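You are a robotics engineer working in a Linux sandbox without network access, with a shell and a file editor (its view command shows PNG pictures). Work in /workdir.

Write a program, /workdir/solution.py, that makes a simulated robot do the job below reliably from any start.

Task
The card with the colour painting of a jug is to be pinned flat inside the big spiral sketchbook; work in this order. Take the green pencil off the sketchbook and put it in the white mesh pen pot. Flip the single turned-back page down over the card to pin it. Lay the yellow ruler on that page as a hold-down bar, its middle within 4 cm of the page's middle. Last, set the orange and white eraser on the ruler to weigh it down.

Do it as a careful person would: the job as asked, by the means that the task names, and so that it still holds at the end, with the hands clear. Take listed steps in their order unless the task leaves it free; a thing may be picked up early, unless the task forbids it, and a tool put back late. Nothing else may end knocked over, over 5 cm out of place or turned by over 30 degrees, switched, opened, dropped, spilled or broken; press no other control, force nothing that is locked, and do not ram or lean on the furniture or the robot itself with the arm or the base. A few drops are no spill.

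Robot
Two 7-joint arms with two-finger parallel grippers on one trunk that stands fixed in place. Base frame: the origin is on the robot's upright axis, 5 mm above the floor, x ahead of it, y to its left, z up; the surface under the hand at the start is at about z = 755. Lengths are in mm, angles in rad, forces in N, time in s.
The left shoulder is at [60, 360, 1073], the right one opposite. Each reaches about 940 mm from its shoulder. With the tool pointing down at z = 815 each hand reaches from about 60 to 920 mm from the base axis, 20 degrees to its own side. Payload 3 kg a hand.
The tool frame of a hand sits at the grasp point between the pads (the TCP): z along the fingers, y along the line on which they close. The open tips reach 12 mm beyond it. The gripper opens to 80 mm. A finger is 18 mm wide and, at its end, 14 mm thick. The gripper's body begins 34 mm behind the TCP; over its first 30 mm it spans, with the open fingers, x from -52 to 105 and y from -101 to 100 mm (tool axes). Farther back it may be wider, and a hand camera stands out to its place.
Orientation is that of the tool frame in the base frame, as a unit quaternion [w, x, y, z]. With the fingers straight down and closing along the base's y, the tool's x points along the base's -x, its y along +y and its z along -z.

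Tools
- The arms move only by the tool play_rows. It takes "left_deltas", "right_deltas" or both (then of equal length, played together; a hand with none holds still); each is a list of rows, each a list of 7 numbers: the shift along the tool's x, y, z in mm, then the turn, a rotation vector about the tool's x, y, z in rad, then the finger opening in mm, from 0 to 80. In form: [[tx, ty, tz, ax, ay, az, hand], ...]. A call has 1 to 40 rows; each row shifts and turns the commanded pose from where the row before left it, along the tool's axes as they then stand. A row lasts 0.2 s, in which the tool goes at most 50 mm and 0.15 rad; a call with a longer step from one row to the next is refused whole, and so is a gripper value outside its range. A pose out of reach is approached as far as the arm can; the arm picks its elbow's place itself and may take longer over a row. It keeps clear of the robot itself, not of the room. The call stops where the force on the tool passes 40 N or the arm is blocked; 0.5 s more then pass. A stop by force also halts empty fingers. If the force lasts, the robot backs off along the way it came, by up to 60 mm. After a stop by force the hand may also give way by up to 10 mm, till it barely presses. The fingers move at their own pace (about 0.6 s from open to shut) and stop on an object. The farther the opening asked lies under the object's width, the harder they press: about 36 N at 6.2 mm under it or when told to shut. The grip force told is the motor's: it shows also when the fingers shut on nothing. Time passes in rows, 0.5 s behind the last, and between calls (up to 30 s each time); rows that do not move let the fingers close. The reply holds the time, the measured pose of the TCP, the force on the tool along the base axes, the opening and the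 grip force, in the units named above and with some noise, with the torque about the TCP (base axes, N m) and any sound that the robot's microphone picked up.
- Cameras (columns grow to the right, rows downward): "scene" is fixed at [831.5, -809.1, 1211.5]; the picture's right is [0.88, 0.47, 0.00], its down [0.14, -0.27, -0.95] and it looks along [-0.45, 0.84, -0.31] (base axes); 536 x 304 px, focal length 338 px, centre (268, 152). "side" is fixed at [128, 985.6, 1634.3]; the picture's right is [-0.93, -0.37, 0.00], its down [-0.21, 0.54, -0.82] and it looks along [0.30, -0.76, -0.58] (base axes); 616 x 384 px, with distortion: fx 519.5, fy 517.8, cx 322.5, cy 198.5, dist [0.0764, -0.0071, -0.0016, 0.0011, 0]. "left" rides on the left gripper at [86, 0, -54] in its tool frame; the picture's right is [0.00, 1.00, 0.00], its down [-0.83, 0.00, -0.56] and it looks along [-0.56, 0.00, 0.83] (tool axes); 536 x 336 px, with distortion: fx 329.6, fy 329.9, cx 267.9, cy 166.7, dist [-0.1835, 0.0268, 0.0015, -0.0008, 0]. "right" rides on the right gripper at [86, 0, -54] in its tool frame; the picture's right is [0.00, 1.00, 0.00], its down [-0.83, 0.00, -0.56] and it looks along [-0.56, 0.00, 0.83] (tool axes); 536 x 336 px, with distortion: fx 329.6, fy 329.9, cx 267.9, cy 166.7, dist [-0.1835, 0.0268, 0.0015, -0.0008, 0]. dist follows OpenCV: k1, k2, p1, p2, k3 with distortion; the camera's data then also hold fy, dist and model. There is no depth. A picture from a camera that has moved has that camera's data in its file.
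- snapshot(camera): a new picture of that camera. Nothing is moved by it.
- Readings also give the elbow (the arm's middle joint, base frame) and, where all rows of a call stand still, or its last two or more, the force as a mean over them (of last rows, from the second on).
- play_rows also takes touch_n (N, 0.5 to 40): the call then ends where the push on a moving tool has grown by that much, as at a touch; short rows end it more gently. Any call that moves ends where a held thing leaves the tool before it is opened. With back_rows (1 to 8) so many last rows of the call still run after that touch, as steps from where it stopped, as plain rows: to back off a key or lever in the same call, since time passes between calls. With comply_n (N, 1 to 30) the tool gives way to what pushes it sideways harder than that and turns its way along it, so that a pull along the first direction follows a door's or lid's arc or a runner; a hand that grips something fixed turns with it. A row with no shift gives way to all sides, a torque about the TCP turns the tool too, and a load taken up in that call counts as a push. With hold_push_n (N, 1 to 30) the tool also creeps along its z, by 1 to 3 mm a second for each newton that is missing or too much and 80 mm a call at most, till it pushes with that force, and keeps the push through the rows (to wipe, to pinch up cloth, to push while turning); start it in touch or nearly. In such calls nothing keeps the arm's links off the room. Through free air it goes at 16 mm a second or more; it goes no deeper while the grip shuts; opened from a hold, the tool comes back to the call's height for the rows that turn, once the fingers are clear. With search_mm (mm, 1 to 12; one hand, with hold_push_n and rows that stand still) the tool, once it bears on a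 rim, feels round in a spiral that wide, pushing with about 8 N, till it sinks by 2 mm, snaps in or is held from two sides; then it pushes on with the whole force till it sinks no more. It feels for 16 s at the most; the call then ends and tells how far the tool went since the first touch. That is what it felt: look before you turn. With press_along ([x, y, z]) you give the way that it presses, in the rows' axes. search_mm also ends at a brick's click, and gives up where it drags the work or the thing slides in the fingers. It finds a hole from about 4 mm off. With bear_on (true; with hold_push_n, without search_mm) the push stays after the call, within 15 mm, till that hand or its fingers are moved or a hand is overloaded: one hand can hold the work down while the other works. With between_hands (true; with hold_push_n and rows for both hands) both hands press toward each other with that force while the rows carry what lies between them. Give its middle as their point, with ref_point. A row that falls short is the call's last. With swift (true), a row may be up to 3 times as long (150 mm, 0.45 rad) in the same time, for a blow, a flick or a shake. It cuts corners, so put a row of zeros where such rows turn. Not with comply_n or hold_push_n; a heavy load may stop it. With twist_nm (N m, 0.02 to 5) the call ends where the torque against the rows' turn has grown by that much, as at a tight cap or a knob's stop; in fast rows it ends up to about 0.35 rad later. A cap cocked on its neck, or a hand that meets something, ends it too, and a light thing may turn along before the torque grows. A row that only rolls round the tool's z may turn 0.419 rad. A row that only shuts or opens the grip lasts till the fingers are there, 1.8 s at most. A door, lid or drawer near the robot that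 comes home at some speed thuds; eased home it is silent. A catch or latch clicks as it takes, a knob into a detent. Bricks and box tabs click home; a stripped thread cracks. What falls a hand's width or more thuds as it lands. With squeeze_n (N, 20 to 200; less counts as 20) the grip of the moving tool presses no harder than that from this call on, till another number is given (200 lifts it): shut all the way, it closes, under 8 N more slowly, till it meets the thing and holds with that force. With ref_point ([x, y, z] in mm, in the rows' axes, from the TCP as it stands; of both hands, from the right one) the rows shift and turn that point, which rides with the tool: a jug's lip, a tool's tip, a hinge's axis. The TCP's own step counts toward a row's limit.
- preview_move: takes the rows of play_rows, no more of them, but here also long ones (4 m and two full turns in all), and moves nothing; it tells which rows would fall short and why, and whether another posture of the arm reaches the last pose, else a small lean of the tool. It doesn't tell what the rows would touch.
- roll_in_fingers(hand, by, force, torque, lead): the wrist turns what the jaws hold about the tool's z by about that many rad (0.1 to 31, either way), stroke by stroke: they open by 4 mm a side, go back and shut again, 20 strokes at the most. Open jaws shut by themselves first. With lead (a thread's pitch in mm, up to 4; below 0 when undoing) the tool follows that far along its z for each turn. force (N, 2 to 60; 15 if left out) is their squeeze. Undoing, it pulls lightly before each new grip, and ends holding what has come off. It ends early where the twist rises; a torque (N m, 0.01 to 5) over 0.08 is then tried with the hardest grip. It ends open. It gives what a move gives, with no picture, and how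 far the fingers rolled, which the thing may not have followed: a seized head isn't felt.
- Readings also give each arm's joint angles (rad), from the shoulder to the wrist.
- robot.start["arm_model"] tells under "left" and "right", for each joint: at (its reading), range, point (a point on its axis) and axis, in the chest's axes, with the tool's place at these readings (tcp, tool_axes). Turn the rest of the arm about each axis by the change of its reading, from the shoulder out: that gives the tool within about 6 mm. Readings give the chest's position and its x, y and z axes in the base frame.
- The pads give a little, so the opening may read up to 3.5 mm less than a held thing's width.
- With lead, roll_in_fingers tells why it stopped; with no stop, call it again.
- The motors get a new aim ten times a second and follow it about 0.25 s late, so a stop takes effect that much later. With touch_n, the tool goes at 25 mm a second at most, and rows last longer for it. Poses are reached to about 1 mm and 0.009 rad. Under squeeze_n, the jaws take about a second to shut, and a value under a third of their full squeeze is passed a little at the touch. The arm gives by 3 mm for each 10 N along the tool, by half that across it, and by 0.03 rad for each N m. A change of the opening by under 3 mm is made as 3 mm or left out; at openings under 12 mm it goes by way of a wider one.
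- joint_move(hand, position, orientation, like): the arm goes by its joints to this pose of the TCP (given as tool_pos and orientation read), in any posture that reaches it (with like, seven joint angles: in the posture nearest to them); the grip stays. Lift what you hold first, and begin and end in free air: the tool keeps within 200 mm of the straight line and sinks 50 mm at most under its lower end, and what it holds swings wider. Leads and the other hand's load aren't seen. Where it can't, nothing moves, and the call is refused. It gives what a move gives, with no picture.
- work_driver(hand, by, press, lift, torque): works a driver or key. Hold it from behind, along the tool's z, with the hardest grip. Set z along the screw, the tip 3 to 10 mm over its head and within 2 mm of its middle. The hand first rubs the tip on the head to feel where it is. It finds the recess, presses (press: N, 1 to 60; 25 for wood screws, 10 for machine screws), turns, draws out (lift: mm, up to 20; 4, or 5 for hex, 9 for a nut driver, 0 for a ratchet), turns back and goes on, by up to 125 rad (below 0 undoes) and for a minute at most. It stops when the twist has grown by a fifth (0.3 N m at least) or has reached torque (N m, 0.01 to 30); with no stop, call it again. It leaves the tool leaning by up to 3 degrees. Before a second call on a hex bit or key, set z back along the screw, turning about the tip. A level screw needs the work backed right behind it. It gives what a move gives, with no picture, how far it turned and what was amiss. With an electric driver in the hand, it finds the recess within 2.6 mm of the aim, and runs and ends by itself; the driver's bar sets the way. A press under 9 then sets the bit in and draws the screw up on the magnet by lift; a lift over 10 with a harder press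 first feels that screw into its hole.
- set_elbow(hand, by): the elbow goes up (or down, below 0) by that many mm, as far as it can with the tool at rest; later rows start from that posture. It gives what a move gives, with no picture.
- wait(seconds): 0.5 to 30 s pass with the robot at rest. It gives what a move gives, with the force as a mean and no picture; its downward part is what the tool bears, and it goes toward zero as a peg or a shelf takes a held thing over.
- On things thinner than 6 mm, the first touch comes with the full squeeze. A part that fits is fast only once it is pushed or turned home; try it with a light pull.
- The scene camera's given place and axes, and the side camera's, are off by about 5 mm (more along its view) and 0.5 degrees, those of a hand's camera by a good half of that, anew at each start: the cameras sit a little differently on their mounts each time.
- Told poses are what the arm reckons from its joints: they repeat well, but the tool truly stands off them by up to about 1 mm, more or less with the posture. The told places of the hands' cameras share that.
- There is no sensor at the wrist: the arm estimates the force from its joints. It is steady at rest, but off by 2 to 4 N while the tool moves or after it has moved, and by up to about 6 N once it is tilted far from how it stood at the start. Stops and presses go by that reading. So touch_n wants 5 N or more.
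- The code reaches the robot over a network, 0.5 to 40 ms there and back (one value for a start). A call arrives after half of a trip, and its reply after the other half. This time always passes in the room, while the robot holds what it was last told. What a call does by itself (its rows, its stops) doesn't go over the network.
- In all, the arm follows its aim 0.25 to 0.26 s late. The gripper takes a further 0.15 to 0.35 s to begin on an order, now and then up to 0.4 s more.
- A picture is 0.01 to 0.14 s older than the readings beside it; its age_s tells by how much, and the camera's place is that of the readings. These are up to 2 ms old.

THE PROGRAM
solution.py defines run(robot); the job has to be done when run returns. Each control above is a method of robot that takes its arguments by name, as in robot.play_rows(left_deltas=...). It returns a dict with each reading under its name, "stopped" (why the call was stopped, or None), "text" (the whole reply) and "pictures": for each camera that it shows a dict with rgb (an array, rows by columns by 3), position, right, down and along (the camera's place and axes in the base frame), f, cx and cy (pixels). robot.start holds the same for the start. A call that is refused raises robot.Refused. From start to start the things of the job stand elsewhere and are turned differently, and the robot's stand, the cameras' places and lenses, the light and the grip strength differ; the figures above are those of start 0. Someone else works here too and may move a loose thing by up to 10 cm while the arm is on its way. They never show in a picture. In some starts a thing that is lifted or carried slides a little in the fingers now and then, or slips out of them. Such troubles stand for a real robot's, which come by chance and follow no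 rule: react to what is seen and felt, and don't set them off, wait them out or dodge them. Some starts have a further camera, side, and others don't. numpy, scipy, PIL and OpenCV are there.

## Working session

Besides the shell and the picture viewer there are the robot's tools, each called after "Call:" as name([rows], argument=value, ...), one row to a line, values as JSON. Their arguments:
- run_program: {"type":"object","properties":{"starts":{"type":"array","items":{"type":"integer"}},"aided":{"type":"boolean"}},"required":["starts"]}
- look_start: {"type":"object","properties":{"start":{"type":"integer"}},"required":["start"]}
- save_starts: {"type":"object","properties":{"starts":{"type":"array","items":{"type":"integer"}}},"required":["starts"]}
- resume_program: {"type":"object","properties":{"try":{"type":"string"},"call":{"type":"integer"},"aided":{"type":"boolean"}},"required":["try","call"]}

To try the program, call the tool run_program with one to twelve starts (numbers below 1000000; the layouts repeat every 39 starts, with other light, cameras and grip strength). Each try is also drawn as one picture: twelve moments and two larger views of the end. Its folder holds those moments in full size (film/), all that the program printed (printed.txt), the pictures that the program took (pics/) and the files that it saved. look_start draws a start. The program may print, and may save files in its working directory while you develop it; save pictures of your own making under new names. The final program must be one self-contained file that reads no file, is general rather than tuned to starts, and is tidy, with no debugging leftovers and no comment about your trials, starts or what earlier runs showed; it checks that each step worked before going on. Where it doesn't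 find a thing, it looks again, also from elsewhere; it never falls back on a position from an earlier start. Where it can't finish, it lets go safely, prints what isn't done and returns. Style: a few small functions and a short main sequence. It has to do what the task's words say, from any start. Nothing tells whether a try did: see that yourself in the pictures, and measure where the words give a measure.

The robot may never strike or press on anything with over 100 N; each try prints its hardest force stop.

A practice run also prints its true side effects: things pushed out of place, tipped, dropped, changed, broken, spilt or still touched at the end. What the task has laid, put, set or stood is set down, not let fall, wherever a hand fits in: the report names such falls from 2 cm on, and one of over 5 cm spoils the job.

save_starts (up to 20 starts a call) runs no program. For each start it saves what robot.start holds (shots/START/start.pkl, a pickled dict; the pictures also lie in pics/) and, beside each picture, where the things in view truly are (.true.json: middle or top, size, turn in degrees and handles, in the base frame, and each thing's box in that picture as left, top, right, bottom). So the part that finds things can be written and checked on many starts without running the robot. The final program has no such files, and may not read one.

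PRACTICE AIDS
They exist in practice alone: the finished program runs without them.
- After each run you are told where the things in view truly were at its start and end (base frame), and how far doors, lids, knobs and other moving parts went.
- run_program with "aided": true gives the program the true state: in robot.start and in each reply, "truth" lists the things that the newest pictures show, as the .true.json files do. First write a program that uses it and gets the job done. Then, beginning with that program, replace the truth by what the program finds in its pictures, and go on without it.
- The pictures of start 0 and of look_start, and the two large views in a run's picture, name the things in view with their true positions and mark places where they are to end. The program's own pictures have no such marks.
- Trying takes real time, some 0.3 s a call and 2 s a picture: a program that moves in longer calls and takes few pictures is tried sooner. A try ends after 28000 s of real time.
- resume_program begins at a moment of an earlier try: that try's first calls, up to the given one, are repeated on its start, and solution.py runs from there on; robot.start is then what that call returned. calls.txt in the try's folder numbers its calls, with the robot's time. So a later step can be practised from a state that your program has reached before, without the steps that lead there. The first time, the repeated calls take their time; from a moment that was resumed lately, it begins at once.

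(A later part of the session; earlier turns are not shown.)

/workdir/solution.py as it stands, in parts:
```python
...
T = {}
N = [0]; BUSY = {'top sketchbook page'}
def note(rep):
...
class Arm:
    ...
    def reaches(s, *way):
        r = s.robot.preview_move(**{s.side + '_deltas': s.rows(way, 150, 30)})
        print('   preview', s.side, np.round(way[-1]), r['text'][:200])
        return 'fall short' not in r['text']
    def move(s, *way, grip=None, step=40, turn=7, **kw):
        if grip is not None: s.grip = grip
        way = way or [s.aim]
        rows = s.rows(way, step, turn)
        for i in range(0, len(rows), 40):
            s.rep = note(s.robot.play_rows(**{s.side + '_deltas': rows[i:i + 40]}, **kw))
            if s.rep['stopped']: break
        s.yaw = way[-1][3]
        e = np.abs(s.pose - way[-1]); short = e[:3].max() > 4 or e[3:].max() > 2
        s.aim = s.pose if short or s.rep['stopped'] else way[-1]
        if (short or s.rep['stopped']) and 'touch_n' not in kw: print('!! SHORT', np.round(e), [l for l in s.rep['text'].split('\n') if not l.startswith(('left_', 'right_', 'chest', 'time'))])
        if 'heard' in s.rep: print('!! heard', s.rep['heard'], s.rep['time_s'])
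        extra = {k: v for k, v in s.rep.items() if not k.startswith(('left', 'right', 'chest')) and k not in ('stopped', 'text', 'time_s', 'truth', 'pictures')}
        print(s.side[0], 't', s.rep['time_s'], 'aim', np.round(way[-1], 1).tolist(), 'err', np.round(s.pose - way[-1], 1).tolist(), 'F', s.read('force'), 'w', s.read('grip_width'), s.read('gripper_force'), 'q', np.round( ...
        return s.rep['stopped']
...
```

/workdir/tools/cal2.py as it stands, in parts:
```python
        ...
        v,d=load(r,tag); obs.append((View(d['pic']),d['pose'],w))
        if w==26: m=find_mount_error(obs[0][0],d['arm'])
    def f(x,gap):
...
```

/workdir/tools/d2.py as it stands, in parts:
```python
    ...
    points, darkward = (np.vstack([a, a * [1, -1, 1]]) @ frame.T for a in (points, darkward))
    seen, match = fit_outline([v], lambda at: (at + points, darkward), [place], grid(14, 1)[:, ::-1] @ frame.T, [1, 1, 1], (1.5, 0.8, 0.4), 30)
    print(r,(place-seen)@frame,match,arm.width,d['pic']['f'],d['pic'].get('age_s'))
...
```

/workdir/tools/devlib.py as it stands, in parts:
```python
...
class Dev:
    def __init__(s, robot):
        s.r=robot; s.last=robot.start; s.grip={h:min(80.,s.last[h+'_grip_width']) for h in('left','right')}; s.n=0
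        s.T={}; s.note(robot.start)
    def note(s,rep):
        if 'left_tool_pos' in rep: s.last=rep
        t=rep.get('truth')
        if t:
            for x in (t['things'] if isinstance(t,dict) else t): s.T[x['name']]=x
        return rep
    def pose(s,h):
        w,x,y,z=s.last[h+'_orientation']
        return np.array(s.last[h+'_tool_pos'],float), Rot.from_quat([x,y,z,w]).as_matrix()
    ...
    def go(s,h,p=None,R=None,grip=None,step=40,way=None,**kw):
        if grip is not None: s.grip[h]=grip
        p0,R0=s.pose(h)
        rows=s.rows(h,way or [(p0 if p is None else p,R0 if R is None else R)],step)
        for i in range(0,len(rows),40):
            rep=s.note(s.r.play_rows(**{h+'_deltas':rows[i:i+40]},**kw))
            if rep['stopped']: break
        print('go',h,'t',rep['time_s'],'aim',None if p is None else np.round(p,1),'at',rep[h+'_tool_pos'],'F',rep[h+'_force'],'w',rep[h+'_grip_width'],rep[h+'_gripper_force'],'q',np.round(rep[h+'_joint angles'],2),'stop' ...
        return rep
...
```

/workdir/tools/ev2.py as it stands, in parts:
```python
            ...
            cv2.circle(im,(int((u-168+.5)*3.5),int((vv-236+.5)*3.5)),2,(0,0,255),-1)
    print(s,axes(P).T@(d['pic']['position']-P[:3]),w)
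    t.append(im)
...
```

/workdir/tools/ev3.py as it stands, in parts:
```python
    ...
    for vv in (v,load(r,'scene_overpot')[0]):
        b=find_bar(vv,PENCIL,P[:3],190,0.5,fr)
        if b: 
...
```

View /workdir/out/m.png

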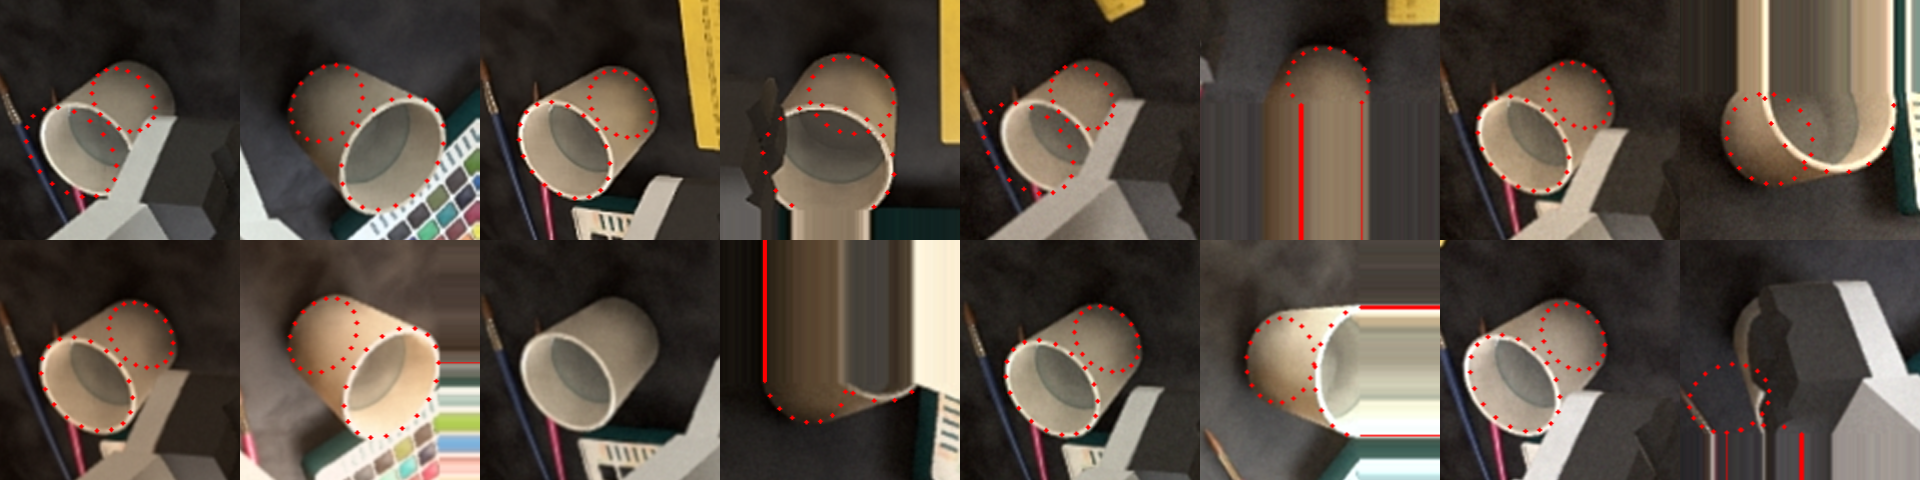

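```bash
cd /workdir && cat > src/a_head.py <<'E'
"""Pin the jug card in the sketchbook: pencil into the pot, page down, ruler on it, eraser on top.

Lengths are in mm and angles in degrees. A pose is [x, y, z, yaw, pitch, roll]: with all angles
zero the fingers point down, pitch swings them ahead and roll swings them to the left.
"""
from collections import namedtuple
from itertools import product

import cv2
import numpy as np
from scipy.ndimage import map_coordinates
from scipy.optimize import minimize
from scipy.spatial.transform import Rotation

UP = np.array([0.0, 0.0, 1.0])
FINGERS_DOWN = np.diag([-1.0, 1.0, -1.0])
TIP, PAD_THICKNESS = 12.0, 9.3                # the tips end that far beyond the TCP
CAMERA, CAMERA_AXIS = np.array([86.0, 0.0, -54.0]), np.array([-0.56, 0.0, 0.83])
HAND = np.array([[[-35, -103, -100], [35, 103, -34]],     # boxes in the tool frame: body,
                 [[-52, -25, -100], [120, 25, -34]],      # camera with its mount,
                 [[-75, -75, -290], [75, 75, -100]]])     # wrist
TABLE_ABOUT = 755.0                           # only for the first looks; the height is measured
TRAVEL_HEIGHT = TABLE_ABOUT + 230
LOOKOUTS = [(470, 360), (470, 0), (720, 360), (720, 0), (470, 660), (470, -250)]   # ahead, outward
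PAGE_WIDTH, PAGE_LENGTH = 230.0, 305.0
BOOK_HEIGHT, SPIRAL_RADIUS = 13.0, 9.7
ATTEMPTS = 10

Bar = namedtuple("Bar", "centre yaw length width")
Book = namedtuple("Book", "centre yaw angle")             # on the table under the spiral's middle
Vessel = namedtuple("Vessel", "name radius foot_radius height centre")
Thing = namedtuple("Thing", "name length width height tinge looks grips")
Grip = namedtuple("Grip", "turn offset pitch opening width")


class Failed(Exception):
    """An attempt at a step did not work."""


# ---------------------------------------------------------------- the things

def green(r, g, b):
    return (g - np.maximum(r, b)) / (g + 20) * 2.5


def yellow(r, g, b):
    return (g - b - np.abs(r - g)) / 140


def orange(r, g, b):
    return np.minimum(r - g, 2 * (g - b)) / 120


def warm(r, g, b):
    return (r - b) / 160


def bright(r, g, b):
    return r / 255


# A look is a colour with the length and width of the patch that the thing shows in it.
# Looks and grips are listed best first.
PENCIL = Thing("pencil", 172, 7.5, 7.5, green, [(green, 136, 7.5)], [Grip(0, 65, -20, 26, 7.5)])
RULER = Thing("ruler", 312, 34, 3, warm, [(bright, 312, 34), (yellow, 312, 34)],
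              [Grip(0, offset, 0, opening, 34)
               for offset in (0, 25, -25, 50, -50, 80, -80) for opening in (56, 44)])
ERASER = Thing("eraser", 62, 22, 12, warm,
               [(bright, 63, 23), (orange, 38, 23), (bright, 63, 15), (orange, 38, 15)],
               [Grip(0, 0, 0, 44, 22), Grip(90, 0, 0, 80, 62), Grip(0, 0, 0, 32, 22)])
POT = Vessel("pen pot", 40, 39, 98, None)
CUP = Vessel("rinse cup", 35, 27, 75, None)


# ---------------------------------------------------------------- geometry

def heading(yaw):
    return np.array([np.cos(np.radians(yaw)), np.sin(np.radians(yaw)), 0.0])


def bearing(vector):
    return np.degrees(np.arctan2(vector[1], vector[0]))


def wrap(angle, period=360):
    return (angle + period / 2) % period - period / 2


def span(vector):
    return np.hypot(vector[0], vector[1])


def ring(radius, count=24):
    return np.array([radius * heading(360 * i / count) for i in range(count)])


def grid(reach, step, rise=0):
    return np.array(list(product(*(np.arange(-r, r + 0.1, step) for r in (reach, reach, rise)))))


def pose(point, yaw=0.0, pitch=0.0, roll=0.0):
    return np.array([*point, yaw, pitch, roll], float)


def axes(p):
    return Rotation.from_euler("ZYX", [p[3], -p[4], p[5]], degrees=True).as_matrix() @ FINGERS_DOWN


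def in_room(p, tool_points):
    return p[:3] + tool_points @ axes(p).T


def in_tool(p, points):
    return (points - p[:3]) @ axes(p)


def shifted(p, by):
    return p + np.r_[by, 0, 0, 0]


def at_height(p, z):
    return np.r_[p[:2], z, p[3:]]


def placing(tool_point, point, *angles):
    """The pose that brings a point of the tool frame to a point of the room."""
    p = pose(point, *angles)
    return shifted(p, -axes(p) @ tool_point)


def viewing(point, distance, yaw=0.0, pitch=-20.0):
    """The pose whose camera looks at the point from that distance."""
    return placing(CAMERA + distance * CAMERA_AXIS, point, yaw, pitch)


def steps(way, step, turn):
    """Poses along the way, at most step and turn apart."""
    out = [way[0]]
    for a, b in zip(way, way[1:]):
        n = int(max(np.linalg.norm((b - a)[:3]) / step, np.abs(b - a)[3:].sum() / turn)) + 1
        out.extend(np.linspace(a, b, n + 1)[1:])
    return out


def on_page(book, along=0.0, out=PAGE_WIDTH / 2, angle=0.0):
    """Points of a page that stands at the angle, given along the spiral and out from it."""
    c, s, _ = heading(angle)
    side = heading(book.yaw + 90)
    root = book.centre + SPIRAL_RADIUS * UP + (BOOK_HEIGHT - SPIRAL_RADIUS) * (c * UP - s * side)
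    return (root + np.multiply.outer(along, heading(book.yaw))
            + np.multiply.outer(out, c * side + s * UP))


def ground(book, point):
    """The point under this one, on the spiral, the book or the table."""
    along, out = ((point - book.centre) @ heading(book.yaw + turn) for turn in (0, 90))
    over_book = abs(along) < PAGE_LENGTH / 2 and -SPIRAL_RADIUS < out < PAGE_WIDTH
    height = BOOK_HEIGHT if out > SPIRAL_RADIUS else 2 * SPIRAL_RADIUS
    return at_height(point, book.centre[2] + over_book * height)


E
cat > src/b_vision.py <<'E'
# ---------------------------------------------------------------- seeing

class View:
    """A hand camera's picture, read by points of the room. What is not seen reads as NaN."""

    def __init__(self, picture, eye):
        self.data, self.eye, self.rgb = picture, eye, picture["rgb"].astype(np.float32)

    def pixels(self, points):
        d = self.data
        x, y, z = np.moveaxis((points - self.eye) @ np.c_[d["right"], d["down"], d["along"]], -1, 0)
        z = np.maximum(z, np.hypot(x, y) / 1.6 + 1e-6)
        x, y = x / z, y / z
        k1, k2, p1, p2, k3 = d.get("dist", np.zeros(5))
        r = x * x + y * y
        k = 1 + r * (k1 + r * (k2 + r * k3))
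        u = x * k + 2 * p1 * x * y + p2 * (r + 2 * x * x)
        v = y * k + 2 * p2 * x * y + p1 * (r + 2 * y * y)
        return d["cx"] + d["f"] * u, d["cy"] + d.get("fy", d["f"]) * v

    def hide(self, corners):
        hull = cv2.convexHull(np.int32(np.c_[self.pixels(corners)]))
        cv2.fillConvexPoly(self.rgb, hull, (np.nan,) * 3)

    def grey(self, points):
        u, v = self.pixels(points)
        return map_coordinates(self.rgb[..., 1], [v, u], order=1, cval=np.nan)

    def plan(self, middle, reach, grain):
        """Red, green and blue, laid out on the level plane round middle; columns run along x."""
        ticks = np.arange(-reach, reach, grain)
        u, v = np.float32(self.pixels(middle + np.dstack(np.meshgrid(ticks, ticks, [0]))))
        return np.moveaxis(np.nan_to_num(cv2.remap(self.rgb, u, v, cv2.INTER_LINEAR)), -1, 0)


def patches(view, colour, tinge, middle, reach):
    """Oblong patches on a level plane, at every threshold of the colour, that have the tinge."""
    grain = np.clip(reach / 300, 0.7, 1.4)
    channels = view.plan(middle, reach, grain)
    strength, tinges = cv2.GaussianBlur(colour(*channels), (0, 0), 0.8 / grain), tinge(*channels)
    brush = cv2.getStructuringElement(cv2.MORPH_ELLIPSE, (int(3.9 / grain) | 1,) * 2)
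    for level in np.arange(0.06, 1, 0.07):
        mask = cv2.morphologyEx(np.uint8(strength > level), cv2.MORPH_OPEN, brush)
        for outline in cv2.findContours(mask, cv2.RETR_LIST, cv2.CHAIN_APPROX_SIMPLE)[0]:
            centre, (a, b), angle = cv2.minAreaRect(outline)
            if max(a, b) * grain < 25 or -cv2.contourArea(outline, True) <= 0.6 * a * b:
                continue
            if cv2.mean(tinges, cv2.drawContours(0 * mask, [outline], 0, 1, -1))[0] > 0.12:
                yield Bar(middle + np.r_[np.array(centre) * grain - reach, 0],
                          angle + 90 * (b > a), max(a, b) * grain, min(a, b) * grain)


def typical(bars):
    """The median of the largest group of bars that lie at one place."""
    group = max(([b for b in bars if span(b.centre - a.centre) < 8] for a in bars), key=len)
    yaw = group[0].yaw
    group = [b._replace(yaw=yaw + wrap(b.yaw - yaw, 180)) for b in group]
    return Bar(*(np.median(values, axis=0) for values in zip(*group)))


def find_bar(view, thing, near, reach, part=1.0):
    """The thing, lying on the level of near, if at least that part of its length is seen."""
    rise = thing.height / 2 * UP
    for colour, length, width in thing.looks:
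        slack = 6 + 0.05 * length
        bars = [b._replace(centre=b.centre - rise)
                for b in patches(view, colour, thing.tinge, near + rise, reach)
                if part * length - slack < b.length < length + slack
                and abs(b.width - width) < 3 + (0.3 - 0.18 * part) * width]
        if bars:
            return typical(bars)
    return None


def edge_match(view, points, darkward, gap, enough):
    """Mean drop in brightness across an outline, from 0 to 1; what is not seen counts a little."""
    drops = view.grey(points - gap * darkward) - view.grey(points + gap * darkward)
    return np.nan_to_num(np.tanh(np.maximum(drops, 0) / enough), nan=0.3).mean(axis=-1)


def fit_outline(view, outline, guesses, shifts, freedom, gaps, enough):
    """Try each guess at each shift, then refine the best. Gives its values and their match.

    outline(values) gives points and the way to their darker side; values[:3] is its place.
    """
    tries = []
    for guess in guesses:
        points, darkward = outline(guess)
        match = edge_match(view, points + shifts[:, None], darkward, gaps[0], enough)
        tries.append((match.max(), *(guess[:3] + shifts[match.argmax()]), *guess[3:]))
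    values, free = np.array(max(tries)[1:]), np.diag(freedom)[np.nonzero(freedom)]
    for gap in gaps:
        simplex = np.eye(len(free) + 1, len(free), -1) * gap / 2
        values = values + minimize(
            lambda change: -edge_match(view, *outline(values + change @ free), gap, 255),
            simplex[0], method="Nelder-Mead",
            options={"initial_simplex": simplex, "xatol": 0.1, "fatol": 1e-3}).x @ free
    return values, edge_match(view, *outline(values), gaps[0], enough)


def book_outline(values):
    book = Book(values[:3], *values[3:])
    share = np.linspace(0.08, 0.94, 9)
    along, out, end = (share - 0.5) * PAGE_LENGTH, share * PAGE_WIDTH, PAGE_LENGTH / 2
    edges = [(along, PAGE_WIDTH, 0, 1), (end, out, 1, 0), (-end, out, -1, 0)]
    sides = [(*edge, 0) for edge in edges]
    sides += [(*edge, book.angle) for edge in edges] if book.angle else [(along, 0, 0, -1, 0)]
    points = np.vstack([on_page(book, a, o, angle) for a, o, _, _, angle in sides])
    beyond = np.vstack([on_page(book, a + da, o + do, angle) for a, o, da, do, angle in sides])
    return points, beyond - points


def find_book(view, near, reach):
    """The sketchbook, with its page turned back or down, by the edges of the white paper."""
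    fits = [fit_outline(view, book_outline,
                        [np.r_[near, rest] for rest in product(range(-24, 25, 6), angles)],
                        grid(min(reach, 320), 16), [1, 1, 1, 0.3, 0.5 * any(angles)],
                        (16, 8, 4, 2), 50) for angles in ([135, 150, 165], [0])]
    values, match = max(fits, key=lambda fit: fit[1])
    return Book(values[:3], *values[3:]) if match > 0.8 else None


def find_vessel(view, vessel, near, reach):
    """A light, round vessel that stands on the level of near, by its rim and its foot."""
    def outline(foot):
        rim = foot + vessel.height * UP
        return (np.vstack([rim + ring(vessel.radius), rim + ring(vessel.radius - 3.5, 12),
                           foot + ring(vessel.foot_radius, 12)]),
                np.vstack([ring(1), -ring(1, 12), ring(1, 12)]))

    shifts = grid(reach, 3)
    shifts = np.vstack([[0, 0, 0], shifts[view.grey(near + shifts) > 50]])
    foot, match = fit_outline(view, outline, [near], shifts, [1, 1, 0], (2.5, 1.2), 20)
    return vessel._replace(centre=foot) if match > 0.58 else None


def find_mount_error(view, hand, opening):
    """How far a hand's camera sits off its told place, from its dark pads before white paper."""
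    edge = [((9, y, TIP), (0, 0, -1)) for y in (1.5, 3.5, 5.5, 7.5)]
    edge += [((9, PAD_THICKNESS, z), (0, -1, 0)) for z in (0, 3, 6, 9)]
    points, darkward = (np.array(column, float) for column in zip(*edge))
    points[:, 1] += opening / 2
    points, darkward = (np.vstack([a, a * [1, -1, 1]]) @ axes(hand).T for a in (points, darkward))
    seen, match = fit_outline(view, lambda at: (at + points, darkward), [hand[:3]],
                              grid(15, 1.5, 15), [1, 1, 1], (1.2, 0.6, 0.3), 45)
    return -in_tool(hand, seen) if match > 0.8 else None


def sidestep(view, thing, bar):
    """The small shift across its length from where a thing was seen to where it is seen now."""
    now = find_bar(view, thing, bar.centre, 170, part=0.25)
    across = heading(bar.yaw + 90)
    if not now or abs(wrap(now.yaw - bar.yaw, 180)) > 10 or abs((now.centre - bar.centre) @ across) > 8:
        raise Failed(f"the {thing.name} is no longer where it was seen")
    return (now.centre - bar.centre) @ across * across


E
cat > src/c_motion.py <<'E'
# ---------------------------------------------------------------- moving

class Arm:
    """One arm. Rows count from the commanded pose, aim; pose is the measured one."""

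    def __init__(self, robot, side, outward):
        self.robot, self.side, self.outward = robot, side, outward
        self.shoulder = np.array([60, 360 * outward, TABLE_ABOUT])
        self.opening, self.mount_error = 80, np.zeros(3)
        self.trail = []                       # the way since the grasp, while something is held
        self.read(robot.start)
        self.aim = self.pose

    def wrist_yaw(self, yaw):
        """The same direction, counted within the wrist's range."""
        return wrap(yaw + 45 * self.outward) - 45 * self.outward

    def read(self, reply):
        turn = Rotation.from_quat(np.roll(reply[self.side + "_orientation"], -1)).as_matrix()
        yaw, pitch, roll = Rotation.from_matrix(turn @ FINGERS_DOWN).as_euler("ZYX", degrees=True)
        self.pose = pose(reply[self.side + "_tool_pos"], self.wrist_yaw(yaw), -pitch, roll)
        self.width = reply[self.side + "_grip_width"]

    def rows(self, path):
        rows = [[*in_tool(a, b[:3]), *Rotation.from_matrix(axes(a).T @ axes(b)).as_rotvec(),
                 self.opening] for a, b in zip(path, path[1:])]
        return {self.side + "_deltas": np.array(rows).tolist()}

    def reaches(self, way):
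        rows = self.rows(steps([self.aim, *way], 150, 30))
        return "fall short" not in self.robot.preview_move(**rows)["text"]

    def play(self, way, step=40, **options):
        """Go along the way. Gives why the hand did not get through, or None."""
        path = steps([self.aim, *way], step, 7)
        for first in range(0, len(path) - 1, 40):
            part = path[first:first + 41]
            reply = self.robot.play_rows(**self.rows(part), **options)
            self.read(reply)
            if self.trail:
                self.trail += part[1:np.linalg.norm(part - self.pose, axis=1).argmin() + 1]
            if reply["stopped"] or "out of reach" in reply["text"]:
                self.aim = self.pose
                return reply["stopped"] or "out of reach"
            self.aim = part[-1]
        return None

    def move(self, way, step=40):
        trouble = self.play(way, step)
        if trouble:
            raise Failed(trouble)

    def route(self, goal):
        """Up, across and down to the goal."""
        return [at_height(p, max(p[2], TRAVEL_HEIGHT)) for p in (self.aim, goal)] + [goal]

    def travel(self, goal, opening=80):
        """Go over everything to above the goal, or as near to that as the arm gets."""
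        up, across, _ = self.route(goal)
        if up[2] > self.aim[2] + 10:
            self.play([up])
        if np.abs(across - self.aim).max() > 1 or opening != self.opening:
            self.opening = opening
            self.play([across])

    def park(self):
        self.travel(pose([340, 640 * self.outward, TRAVEL_HEIGHT + 160], 45 * self.outward))

    def view(self, with_fingers=False):
        self.read(self.robot.wait(seconds=0.5))
        picture = self.robot.snapshot(camera=self.side)["pictures"][self.side]
        view = View(picture, picture["position"] + axes(self.pose) @ self.mount_error)
        profile = [(-1, 14), (16, 14), (-1, -14), (18, -6), (34, -34)]
        for side in () if with_fingers else (-1, 1):
            view.hide(in_room(self.pose, np.array([(x, side * (self.width / 2 + y), z)
                                                   for x in (-11, 11) for y, z in profile])))
        return view

    def look(self, viewpoint):
        self.travel(viewpoint)
        return self.view()

    def touch_down(self, goal, gap=0.4):
        """Feel straight down for the surface near the goal and end just clear of it."""
        for _ in range(5):
            before = self.pose[2]
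            stop = self.play([shifted(goal, -12 * UP)], 2, touch_n=6)
            if "force" not in (stop or ""):
                raise Failed(stop or "nothing was felt under the hand")
            if not goal[2] + 2 < self.pose[2] < before - 1:
                break
        rest = at_height(goal, self.pose[2] + gap)
        self.move([shifted(rest, UP)])
        self.move([rest])

    def grip(self, width):
        self.opening = 0
        self.move([self.aim])
        if not width / 2 - 1 < self.width < width + 3:
            raise Failed("the fingers did not close on the thing")
        self.trail = [self.aim]

    def release(self, room=22):
        self.opening, self.trail = min(self.width + room, 80), []
        self.play([self.aim])

    def let_go(self):
        """Put back what the hand still holds, then lift it clear."""
        if self.trail and self.width > 3:
            self.play(self.trail[::-1], 25)
        if not self.opening:
            self.release()
        self.travel(self.aim, self.opening)


class Desk:
    """The two arms and what they have found out so far."""

    def __init__(self, robot):
        self.robot = robot
        self.left, self.right = self.arms = Arm(robot, "left", 1), Arm(robot, "right", -1)
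        self.book, self.table = None, TABLE_ABOUT
        self.seen, self.tall = {}, {}         # by name: the last sighting; points to keep clear of
        for arm in self.arms:
            self.keep_clear(arm.side, arm.shoulder, 120, 150)

    def keep_clear(self, name, foot, radius, height):
        self.tall[name] = np.vstack([foot + z * UP + ring(radius) for z in range(height, 0, -25)])

    def make_room(self, arm):
        (self.right if arm is self.left else self.left).park()

    def set_level(self, table):
        self.table = table
        self.book = self.book._replace(centre=at_height(self.book.centre, table))

    def crowding(self, way, boxes=HAND):
        """A cost that grows as boxes of the tool frame pass near to tall things on the way."""
        points = np.vstack(list(self.tall.values()))[:, None]
        middle, half = boxes.mean(axis=1), np.ptp(boxes, axis=1) / 2
        gaps = np.array([(np.abs(in_tool(p, points) - middle) - half).max(axis=-1).min()
                         for p in steps(way, 20, 7)])
        return np.sum(np.maximum(30 - gaps, 0) ** 3) / 100

    def search(self, arm, name, find, distance):
        """Look where the thing was last seen, then all over the table; measure it from close by."""
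        self.make_room(arm)
        looks = [(self.seen[name].centre, distance)] if name in self.seen else []
        looks += [(np.array([x, y * arm.outward, self.table]), 520) for x, y in LOOKOUTS]
        for yaw, (place, away) in product((0, -50 * arm.outward), looks):
            for _ in range(3):
                found = find(arm.look(viewing(place, away, yaw)), place, 0.85 * away)
                if not found:
                    break
                if away == distance and span(found.centre - place) < 30:
                    self.seen[name] = found
                    return found
                place, away = found.centre, distance
        raise Failed(f"the {name} is nowhere to be seen")

    def locate(self, arm, thing):
        return self.search(arm, thing.name, lambda view, near, reach: find_bar(
            view, thing, ground(self.book, near), reach), max(320, thing.length + 90))

    def locate_vessel(self, arm, vessel):
        foot = self.search(arm, vessel.name, lambda view, near, reach: find_vessel(
            view, vessel, at_height(near, self.table), reach), 400).centre
        self.keep_clear(vessel.name, foot, vessel.radius, vessel.height)
        return foot

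    def locate_book(self, arm):
        self.book = self.search(arm, "sketchbook", find_book, 470)
        self.set_level(self.table)
        return self.book


def first_in_reach(arm, ways):
    for way in ways[:12]:
        if arm.reaches(way):
            return way
    raise Failed("no way is in reach")


def pick_up(desk, arm, thing):
    """Find the thing and shut the fingers on it. Gives the middle of its underside in the hand."""
    bar = desk.locate(arm, thing)
    options = []
    for (rank, grip), flip in product(enumerate(thing.grips), (0, 180)):
        yaw = arm.wrist_yaw(bar.yaw + grip.turn + flip)
        spot = ground(desk.book, bar.centre + grip.offset * heading(yaw))
        grasp = placing([9 * np.sign(grip.pitch), 0, TIP], spot, yaw, grip.pitch)
        soles = in_room(grasp, grid(1, 0.25) * [11, grip.opening / 2 + 17, 0] + TIP * UP)
        uneven = np.ptp([ground(desk.book, sole)[2] for sole in soles]) > 1
        cost = desk.crowding([grasp]) + 100 * uneven + 3 * rank + abs(yaw + 45 * arm.outward) / 30
        options.append((cost, grasp, grip))
    for _, grasp, grip in sorted(options, key=lambda option: option[0]):
        if arm.reaches(arm.route(grasp)):
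            arm.travel(grasp, grip.opening)
            arm.move(arm.route(shifted(grasp, 40 * UP))[1:])
            arm.move([shifted(arm.aim, sidestep(arm.view(), thing, bar))])
            arm.touch_down(at_height(arm.aim, grasp[2]), thing.height / 10)
            arm.grip(grip.width)
            return bar._replace(centre=in_tool(grasp, at_height(bar.centre, spot[2])), yaw=grip.turn)
    raise Failed(f"the {thing.name} is out of reach")


def carry(desk, arm, thing, held, point, yaw):
    """Take the held thing to above the point, low and round tall things. Gives its pose to rest."""
    corner = np.r_[np.abs(Rotation.from_euler("z", held.yaw, degrees=True).apply(
        [thing.length / 2, thing.width / 2, 0]))[:2], 20]
    boxes = np.vstack([HAND, [held.centre - 20 * UP + [-corner, corner]]])
    level = desk.table + held.centre[2]
    options = []
    for flip, height in product((0, 180), (36, 170)):
        start = at_height(arm.aim, level + height)
        goal = placing(held.centre, point, arm.wrist_yaw(yaw + held.yaw + flip))
        end = at_height(goal, start[2])
        detours = product(grid(160, 80), (-0.5, 0, 0.5)) if height < 50 else [(0 * UP, 0)]
        for aside, lead in detours:
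            via = (start + end) / 2 + pose(aside, lead * (end - start)[3])
            way = [start, via, end]
            cost = desk.crowding(way, boxes) + len(steps(way, 10, 4)) + 15 * height
            options.append((cost + abs(lead), way + [goal]))
    way = first_in_reach(arm, [way for _, way in sorted(options, key=lambda option: option[0])])
    arm.move(way[:1], 15)
    arm.move(way[1:-1], 30)
    return way[-1]


E
cat > src/d_steps.py <<'E'
# ---------------------------------------------------------------- the steps

def survey(desk):
    """Find the sketchbook, set both cameras right before its white page, and gauge its height."""
    book = desk.locate_book(desk.right)
    for arm in desk.arms[::-1]:
        desk.make_room(arm)
        for along in (40, 90, -10):
            behind_pads = CAMERA + 3.4 * ([9, 0, TIP] - CAMERA)
            arm.travel(placing(behind_pads, on_page(book, along, angle=book.angle), book.yaw, -20), 26)
            error = find_mount_error(arm.view(with_fingers=True), arm.pose, arm.opening)
            if error is not None:
                arm.mount_error += error
                break
    desk.locate_book(desk.left)
    desk.set_level(desk.seen["sketchbook"].centre[2])


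def book_found(desk):
    return desk.book is not None


def ways_into_pot(arm, tip, pot):
    """Ways that stand the held pencil up over the pot and lower its tip to the floor, leaning."""
    reach = pot - arm.shoulder
    easiest = bearing(reach) - np.interp(span(reach), [330, 380, 450, 750, 880], [100, 75, 50, 40, 20])
    ways = []
    for yaw in easiest + np.array([0, -15, 15, -30, 30, -45, 45]):
        over = placing(tip, pot + (POT.height + 27) * UP + 5 * heading(yaw), yaw, 50)
        inside = placing(tip, pot + 6 * UP - 17 * heading(yaw), yaw, 50)
        ways.append([at_height((arm.aim + over) / 2, over[2]), over, inside])
    return ways


def pot_is_at(desk, place):
    """Whether the pot still stands there, as the free right hand sees it from the side."""
    eye = np.clip(place + 450 * heading(-118), [340, -400, 0], [600, 40, 0]) + (desk.table + 340) * UP
    sight = place + POT.height * UP - eye
    pitch = np.degrees(np.arctan2(span(sight), -sight[2]) + np.arcsin(CAMERA_AXIS[0]))
    pot = find_vessel(desk.right.look(placing(CAMERA, eye, bearing(sight), pitch)), POT, place, 150)
    if not pot:
        raise Failed("the pen pot is no longer where it was seen")
    if span(pot.centre - place) > 14:
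        desk.seen[POT.name] = pot
    return span(pot.centre - place) <= 14


def pot_pencil(desk):
    arm = desk.left
    desk.locate_vessel(arm, POT)
    held = pick_up(desk, arm, PENCIL)
    middle = in_room(arm.pose, held.centre)
    desk.set_level(desk.table + middle[2] - ground(desk.book, arm.pose[:3])[2] - PENCIL.height / 10)
    tip = in_tool(arm.pose, middle + PENCIL.height / 2 * UP - 81 * heading(arm.pose[3]))
    arm.move([shifted(arm.aim, 150 * UP)])
    for _ in range(4):
        pot = at_height(desk.seen[POT.name].centre, desk.table)
        *way, over, inside = first_in_reach(arm, ways_into_pot(arm, tip, pot))
        arm.move([*way, over])
        if pot_is_at(desk, pot):
            break
    else:
        raise Failed("the pen pot keeps moving")
    arm.move([0.15 * over + 0.85 * inside], 15)
    if not pot_is_at(desk, pot):
        raise Failed("the pen pot has moved")
    arm.play([inside], 3, touch_n=6)
    arm.release(34)
    arm.move([shifted(arm.aim, -50 * axes(arm.aim)[:, 2])])


def pencil_in_pot(desk):
    """Whether green shows through the pot's mouth. Also notes where the pencil sticks out."""
    mouth = desk.locate_vessel(desk.left, POT) + POT.height * UP
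    y, x = np.subtract(np.nonzero(green(*desk.left.view().plan(mouth, 100, 1)) > 0.25), 100)
    if np.sum(np.hypot(x, y) < POT.radius - 4) < 80:
        return False
    at_rim = np.abs(np.hypot(x, y) - POT.radius) < 6
    lean = heading(bearing([x[at_rim].sum(), y[at_rim].sum()]))
    desk.keep_clear(PENCIL.name, mouth + 52 * lean, 18, 46)
    return True


def fork(book, angle, along, opening):
    """The pose whose open fingers straddle the page's edge and bear it, rising or sinking."""
    edge = on_page(book, np.interp(angle, [40, 140], [along, -100]), PAGE_WIDTH, angle)
    bearer = np.interp(angle, [75, 105], [opening / 2, -opening / 2])
    depth = np.interp(angle, [3, 40, 110, 150], [13, 20, 20, 26])
    roll = np.interp(angle, [30, 90, 150], [-22, 0, 28])
    return placing([0, bearer, TIP - depth], edge, book.yaw, 0, roll)


def way_over_page(book, along, opening):
    """Above the page's edge, astride it, over with it, and out from under it."""
    arc = [fork(book, angle, along, opening) for angle in np.linspace(book.angle, 2.5, 13)]
    astride = shifted(arc[0], -16 * axes(arc[0])[:, 1])
    return [shifted(astride, -70 * axes(astride)[:, 2]), astride, *arc,
            shifted(arc[-1], 14 * heading(book.yaw + 90))]


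def turn_page(desk, opening=44):
    book = desk.locate_book(desk.right)
    if not book.angle:
        return
    ways = [way_over_page(book, along, opening) for along in (-110, -135, -60, 0, 60, 110, 135)]
    for way, arm in product(sorted(ways, key=desk.crowding)[:4], desk.arms[::-1]):
        desk.make_room(arm)
        if arm.reaches(arm.route(way[0]) + way[1:]):
            arm.travel(way[0], opening)
            arm.move(arm.route(way[0])[1:] + way[1:-1], 20)
            arm.move(way[-1:], 1)
            return
    raise Failed("the page is out of reach")


def page_down(desk):
    """Whether the book looks shut and nothing painted shows on it."""
    book = desk.locate_book(desk.right)
    paper = desk.right.view().plan(on_page(book), 85, 1)[1]
    return not book.angle and np.percentile(paper / cv2.blur(paper + 1, (25, 25)), 0.5) > 0.75


def lay_ruler(desk):
    arm = desk.right
    desk.seen.setdefault(CUP.name, CUP._replace(centre=on_page(desk.book, out=-PAGE_WIDTH / 2)))
    desk.locate_vessel(arm, CUP)
    held = pick_up(desk, arm, RULER)
    arm.touch_down(carry(desk, arm, RULER, held, on_page(desk.book), desk.book.yaw), 0.2)
    arm.release()
    desk.seen[RULER.name] = held._replace(centre=on_page(desk.book))


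def ruler_on_page(desk):
    book, ruler = desk.locate_book(desk.right), desk.locate(desk.right, RULER)
    return span(ruler.centre - on_page(book)) < 22 and abs(wrap(ruler.yaw - book.yaw, 180)) < 15


def set_eraser(desk):
    arm = desk.left
    ruler = desk.locate(arm, RULER)
    if span(ruler.centre - on_page(desk.book)) > 32:
        complete(desk, lay_ruler, ruler_on_page)
        raise Failed("the ruler had to be laid again")
    desk.locate_vessel(arm, POT)
    held = pick_up(desk, arm, ERASER)
    rest = carry(desk, arm, ERASER, held, ruler.centre + RULER.height * UP, ruler.yaw)
    arm.move([shifted(arm.aim, sidestep(arm.view(), RULER, ruler))])
    arm.touch_down(at_height(arm.aim, rest[2]), 0.2)
    arm.release()
    desk.seen[ERASER.name] = held._replace(centre=ruler.centre)


def eraser_on_ruler(desk):
    eraser, ruler = desk.locate(desk.left, ERASER), desk.locate(desk.left, RULER)
    along, across = ((eraser.centre - ruler.centre) @ heading(ruler.yaw + turn) for turn in (0, 90))
    return abs(along) < 60 and abs(across) < 7 and span(ruler.centre - on_page(desk.book)) < 32


# ---------------------------------------------------------------- the job

def attempt(desk, action):
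    """What the action gives, or None after letting go safely if it fails."""
    try:
        return action(desk)
    except (Failed, desk.robot.Refused) as reason:
        print(f"{action.__name__}: {reason}")
        for arm in desk.arms:
            arm.let_go()
        return None


def complete(desk, action, check):
    for _ in range(ATTEMPTS):
        attempt(desk, action)
        if attempt(desk, check):
            return True
    return False


def run(robot):
    desk = Desk(robot)
    todo = [("find the sketchbook", survey, book_found),
            ("put the pencil in the pen pot", pot_pencil, pencil_in_pot),
            ("turn the page down over the card", turn_page, page_down),
            ("lay the ruler on the page", lay_ruler, ruler_on_page),
            ("set the eraser on the ruler", set_eraser, eraser_on_ruler)]
    while todo and complete(desk, *todo[0][1:]):
        todo.pop(0)
    for arm in desk.arms:
        arm.park()
    print("Not done: " + "; ".join(name for name, _, _ in todo) if todo else "Done.")
E
cat > tools/dev.py <<'E'


# ================= development wrapper (not part of the final program)
import pickle, sys, time
np.set_printoptions(precision=1, suppress=True, linewidth=200)
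_N = [0]
def _who():
    f = sys._getframe(2); out = []
    while f:
        n = f.f_code.co_name
        if n == 'search': out.append(f.f_locals['name'].split()[-1])
        elif n in ('survey','pot_pencil','pencil_in_pot','turn_page','page_down','lay_ruler','ruler_on_page','set_eraser','eraser_on_ruler','pick_up','pot_is_at','carry','let_go','touch_down','park'): out.append(n)
        f = f.f_back
    return '.'.join(out[::-1])
class _Robot:
    def __init__(s, r): s.r = r; s.n = 0
    def __getattr__(s, k):
        a = getattr(s.r, k)
        if k in ('start', 'Refused'): return a
        def f(**kw):
            s.rep = a(**kw); s.n += 1
            if k == 'preview_move' and 'fall short' in s.rep['text']: print('  ! preview', _who(), s.rep['text'][:160].replace('\n', ' '))
            if s.rep.get('heard'): print('  ! heard', s.rep['heard'], _who(), s.rep.get('time_s'))
            return s.rep
        return f
_play = Arm.play
def play(s, way, step=40, **o):
    r = _play(s, way, step, **o); rep = s.robot.rep
    why = '' if not r else ('touch' if 'force on the tool changed' in r else '  ! ' + ' | '.join(l for l in rep['text'].split('\n') if 'reach' in l or 'stopped' in l)[:200])
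    print(f"{s.robot.n} t{rep['time_s']} {s.side[0]} {_who()} aim", way[-1], 'err', s.pose - way[-1], 'F', rep[s.side + '_force'], 'w', s.width, 'q', np.array(rep[s.side + '_joint angles']), 'el', round(rep[s.side + '_elbow'][2]), why)
    return r
Arm.play = play
_view = Arm.view
def view(s, with_fingers=False):
    v = _view(s, with_fingers); name = f'snap{_N[0]:02d}_{s.side}_{_who()}'; _N[0] += 1
    pickle.dump({'pic': dict(v.data), 'eye': v.eye, 'pose': s.pose, 'w': s.width}, open(name + '.pkl', 'wb')); print('  ', name)
    return v
Arm.view = view
def _log(name):
    f = globals()[name]
    def g(*a, **k):
        t = time.process_time(); r = f(*a, **k)
        print('     ', name, np.array([x for x in a if isinstance(x, np.ndarray) and x.shape == (3,)]).ravel(), '->', r, '%.1fs' % (time.process_time() - t)); return r
    globals()[name] = g
for _n in ('find_bar', 'fit_outline', 'find_mount_error', 'sidestep'): _log(_n)
_run = run
def run(robot):
    try: _run(_Robot(robot))
    finally: print('\n' * 3000)
E
cat > tools/build.sh <<'E'
#!/bin/bash
cd /workdir; cat src/a_head.py src/b_vision.py src/c_motion.py src/d_steps.py > out/final.py
if [ "$1" = final ]; then cp out/final.py solution.py; else cat out/final.py tools/dev.py > solution.py; fi
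python3 -c "import ast;ast.parse(open('/workdir/solution.py').read())"; wc -l out/final.py
E
chmod +x tools/build.sh; tools/build.sh
```

```text
738 out/final.py
```

```bash
cd /workdir && cat > tools/ev4.py <<'E'
import sys,glob,pickle,types,re,time
exec(open('/workdir/out/final.py').read())
np.set_printoptions(precision=1,suppress=True,linewidth=200)
ME={}
def mk(d,eye,hide=True):
    v=View(d['pic'],eye)
    for side in (-1,1) if hide else ():
        v.hide(in_room(d['pose'],np.array([(x,side*(d['w']/2+y),z) for x in(-11,11) for y,z in [(-1,14),(16,14),(-1,-14),(18,-6),(34,-34)]])))
    return v
def load(r,tag,k=-1,hide=True):
    f=sorted(glob.glob(f'{r}/snap*_{tag}.pkl'))[k]
    d=pickle.load(open(f,'rb')); cam=f.split('/')[-1].split('_')[1]
    return mk(d,d['eye'] if 'eye' in d else d['pic']['position']+axes(d['pose'])@ME.get((r,cam),np.zeros(3)),hide),d
def tb(d):
    T=d['truth']; p=T['top sketchbook page']; return np.array([*p['pivot'][:2],T['spiral sketchbook']['foot_top_z'][0],T['spiral sketchbook']['yaw']-90,p['now']])
def tbar(d,th):
    t=d['truth'][th.name]; return Bar(np.array([*t['centre'][:2],t['foot_top_z'][0]]),t['yaw'],0,0)
if __name__=='__main__':
  for r in sorted(glob.glob('runs/005_*')):
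    v,d=load(r,'left_pencillow',hide=False); ME[r,'left']=m=find_mount_error(v,d['pose'],26); print(r[9:],m,end=' ')
    for tag in ('left_survey','right_book','right_shut','right_rulerlaid'):
        try: v,d=load(r,tag)
        except IndexError: continue
        t=time.time(); b=find_book(v,np.r_[tb(d)[:2]+[30,50],755],400); print(tag[-5:],b and np.r_[b.centre,b.yaw,b.angle]-tb(d),end=' ')
    print('%.1fs'%(time.time()-t)); print('   ',end='')
    for tag,th in [('left_pencillow',PENCIL),('right_rulerlow',RULER),('left_eraserlow',ERASER),('left_eraserover',RULER)]:
        v,d=load(r,tag)
        try: print(tag.split('_')[1],sidestep(v,th,tbar(d,th))[:2],end=' ')
        except Failed: print(tag,'FAIL',find_bar(v,th,tbar(d,th).centre,170,.25),end=' ')
    for tag,th in [('left_done',RULER),('left_done',ERASER),('right_rulerlaid',RULER),('right_rulersurvey',RULER),('left_survey',PENCIL)]:
        v,d=load(r,tag); b=find_bar(v,th,tbar(d,th).centre,400); print(tag.split('_')[1],th.name[0],b and (b.centre-tbar(d,th).centre)[:2],end=' ')
    print()
E
python3 tools/ev4.py
```

```text
start1 [-4.  -0.1  3.1] urvey [   6.    -2.9  -23.     0.6 -151.7] _book [ 0.  -1.6  2.2  0.3 -0.3] _shut [-0.8 -0.4  2.5 -0.8 -0.4] rlaid [-1.2  0.4  2.3 -0.7 -0.4] 1.0s
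   pencillow [-1.1 -0.1] rulerlow [-0.2 -0.3] eraserlow [ 0.2 -0. ] eraserover [-0.   0.2] done r [-4.8 -2.2] done e [-15.4 361. ] rulerlaid r [-0.2 -0.3] rulersurvey r [ 0.1 -0.6] survey p [-3.1  1.4] 
start13 [ 0.6 -2.5 -3. ] urvey [  -2.1    2.2   -3.    -0.5 -151.7] _book [ 0.9 -0.7  4.2 -0.5 -0.1] _shut [ 1.3  0.4  3.8 -0.5 -0.4] rlaid [ 1.3  0.1  3.6 -0.6 -0.4] 0.6s
   pencillow [-0.4  0. ] rulerlow [-0.  -0.6] eraserlow [-0.1 -0.2] eraserover [0.1 1.7] done r [-2.1  0.4] done e [-0.6  0.8] rulerlaid r [ 2.4 -0.7] rulersurvey r [ 1.5 -1.7] survey p [-1.8  4. ] 
start19 [3.  1.5 1. ] urvey [   2.9    2.3   -2.6   -0.5 -151.7] _book [-0.3 -5.  -3.6 -0.4 -0.9] _shut [-0.6 -3.2 -2.2 -0.4 -0.4] rlaid [-0.5 -3.4 -2.7 -0.4 -0.4] 0.6s
   pencillow [0.6 0.1] rulerlow [ 0.8 -1.6] eraserlow [-0.5  0.1] eraserover [ 0.1 -0.5] done r [1.8 0.2] done e [2.5 0.3] rulerlaid r [-2.  -4.5] rulersurvey r [-2.5 -6.9] survey p [2.3 4. ] 
start20 [-0.6  5.4  0. ] urvey [   1.4    0.3   -1.2    0.1 -151.7] _book [-1.7 -4.6  0.5  0.  -0.3] _shut [-1.3 -1.9  0.9 -0.  -0.4] rlaid [-2.6 -2.6  1.3 -0.3 -0.4] 0.5s
   pencillow [-0.2 -0. ] rulerlow [-2.   0.1] eraserlow [ 0.5 -0.8] left_eraserover FAIL Bar(centre=array([ 292.9, -360.9,  766. ]), yaw=np.float64(90.0), length=np.float64(266.0), width=np.float64(43.75)) done r None done e [ 8.6 -5.3] rulerlaid r None rulersurvey r [-1.2 -3.4] survey p [0.7 2. ] 
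start26 [1.9 0.6 3.8] urvey None _book [-1.6 -3.8 -1.1  0.6 -0.4] _shut [-1.9 -1.6 -0.2  0.4 -0.4] rlaid [-2.4 -1.8 -0.2  0.5 -0.4] 0.7s
   pencillow [-0.1 -0. ] rulerlow [-0.5 -1. ] eraserlow [0.1 0. ] eraserover [ 0.  -0.4] done r [-3.2 -0.7] done e [-1.3 -0.4] rulerlaid r [-2.7 -2.9] rulersurvey r [100.7 382.3] survey p [-4.2  2.7] 
start37 [ 2.4 -1.1  1.6] urvey [  -1.6    4.    -4.1    0.3 -151.7] _book [-3.  -2.5 -1.6  0.4 -0.6] rlaid None 0.6s
   pencillow [0.5 0. ] right_rulerlow FAIL Bar(centre=array([ 613.9, -486. ,  758. ]), yaw=np.float64(133.2285270690918), length=np.float64(85.00404434204101), width=np.float64(28.175910568237303)) eraserlow [ 0. -0.] eraserover [-0.   2.6] done r None done e [-0.7  0.7] rulerlaid r None rulersurvey r [-2.7 -0.8] survey p [-1.9  4.7] 
start4 [-1.8 -2.5  4.2] urvey None _book [ 2.3 -0.3 -0.   0.1  0. ] _shut [ 2.1  0.9 -0.3 -0.1 -0.4] rlaid [ 2.   0.9  0.3  0.  -0.4] 0.7s
   pencillow [-0.2  0. ] rulerlow [0. 0.] eraserlow [-0.  0.] eraserover [ 0.  -2.3] done r [-0.  -1.3] done e [ 0.7 -0.9] rulerlaid r [ 1.3 -1.2] rulersurvey r [ 1.7 -1.1] survey p [-1.3  3.7] 
start5 [-3.7  0.6  5.8] urvey [   3.8    2.1   -3.4   -0.  -151.7] _book [-7.5 -7.3  7.5 -0.3 -1.2] _shut [-7.5 -4.8 10.  -0.4 -0.4] rlaid [-7.7 -5.4  9.3 -0.3 -0.4] 0.8s
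   pencillow [-0.5  0. ] rulerlow [-1.9 -2.2] eraserlow [ 0.4 -0.3] eraserover [-0.  -0.3] done r [0.7 0.1] done e [12.  -0.7] rulerlaid r [-5.4 -5.7] rulersurvey r [-7.2 -3.9] survey p [2.5 4. ] 
```

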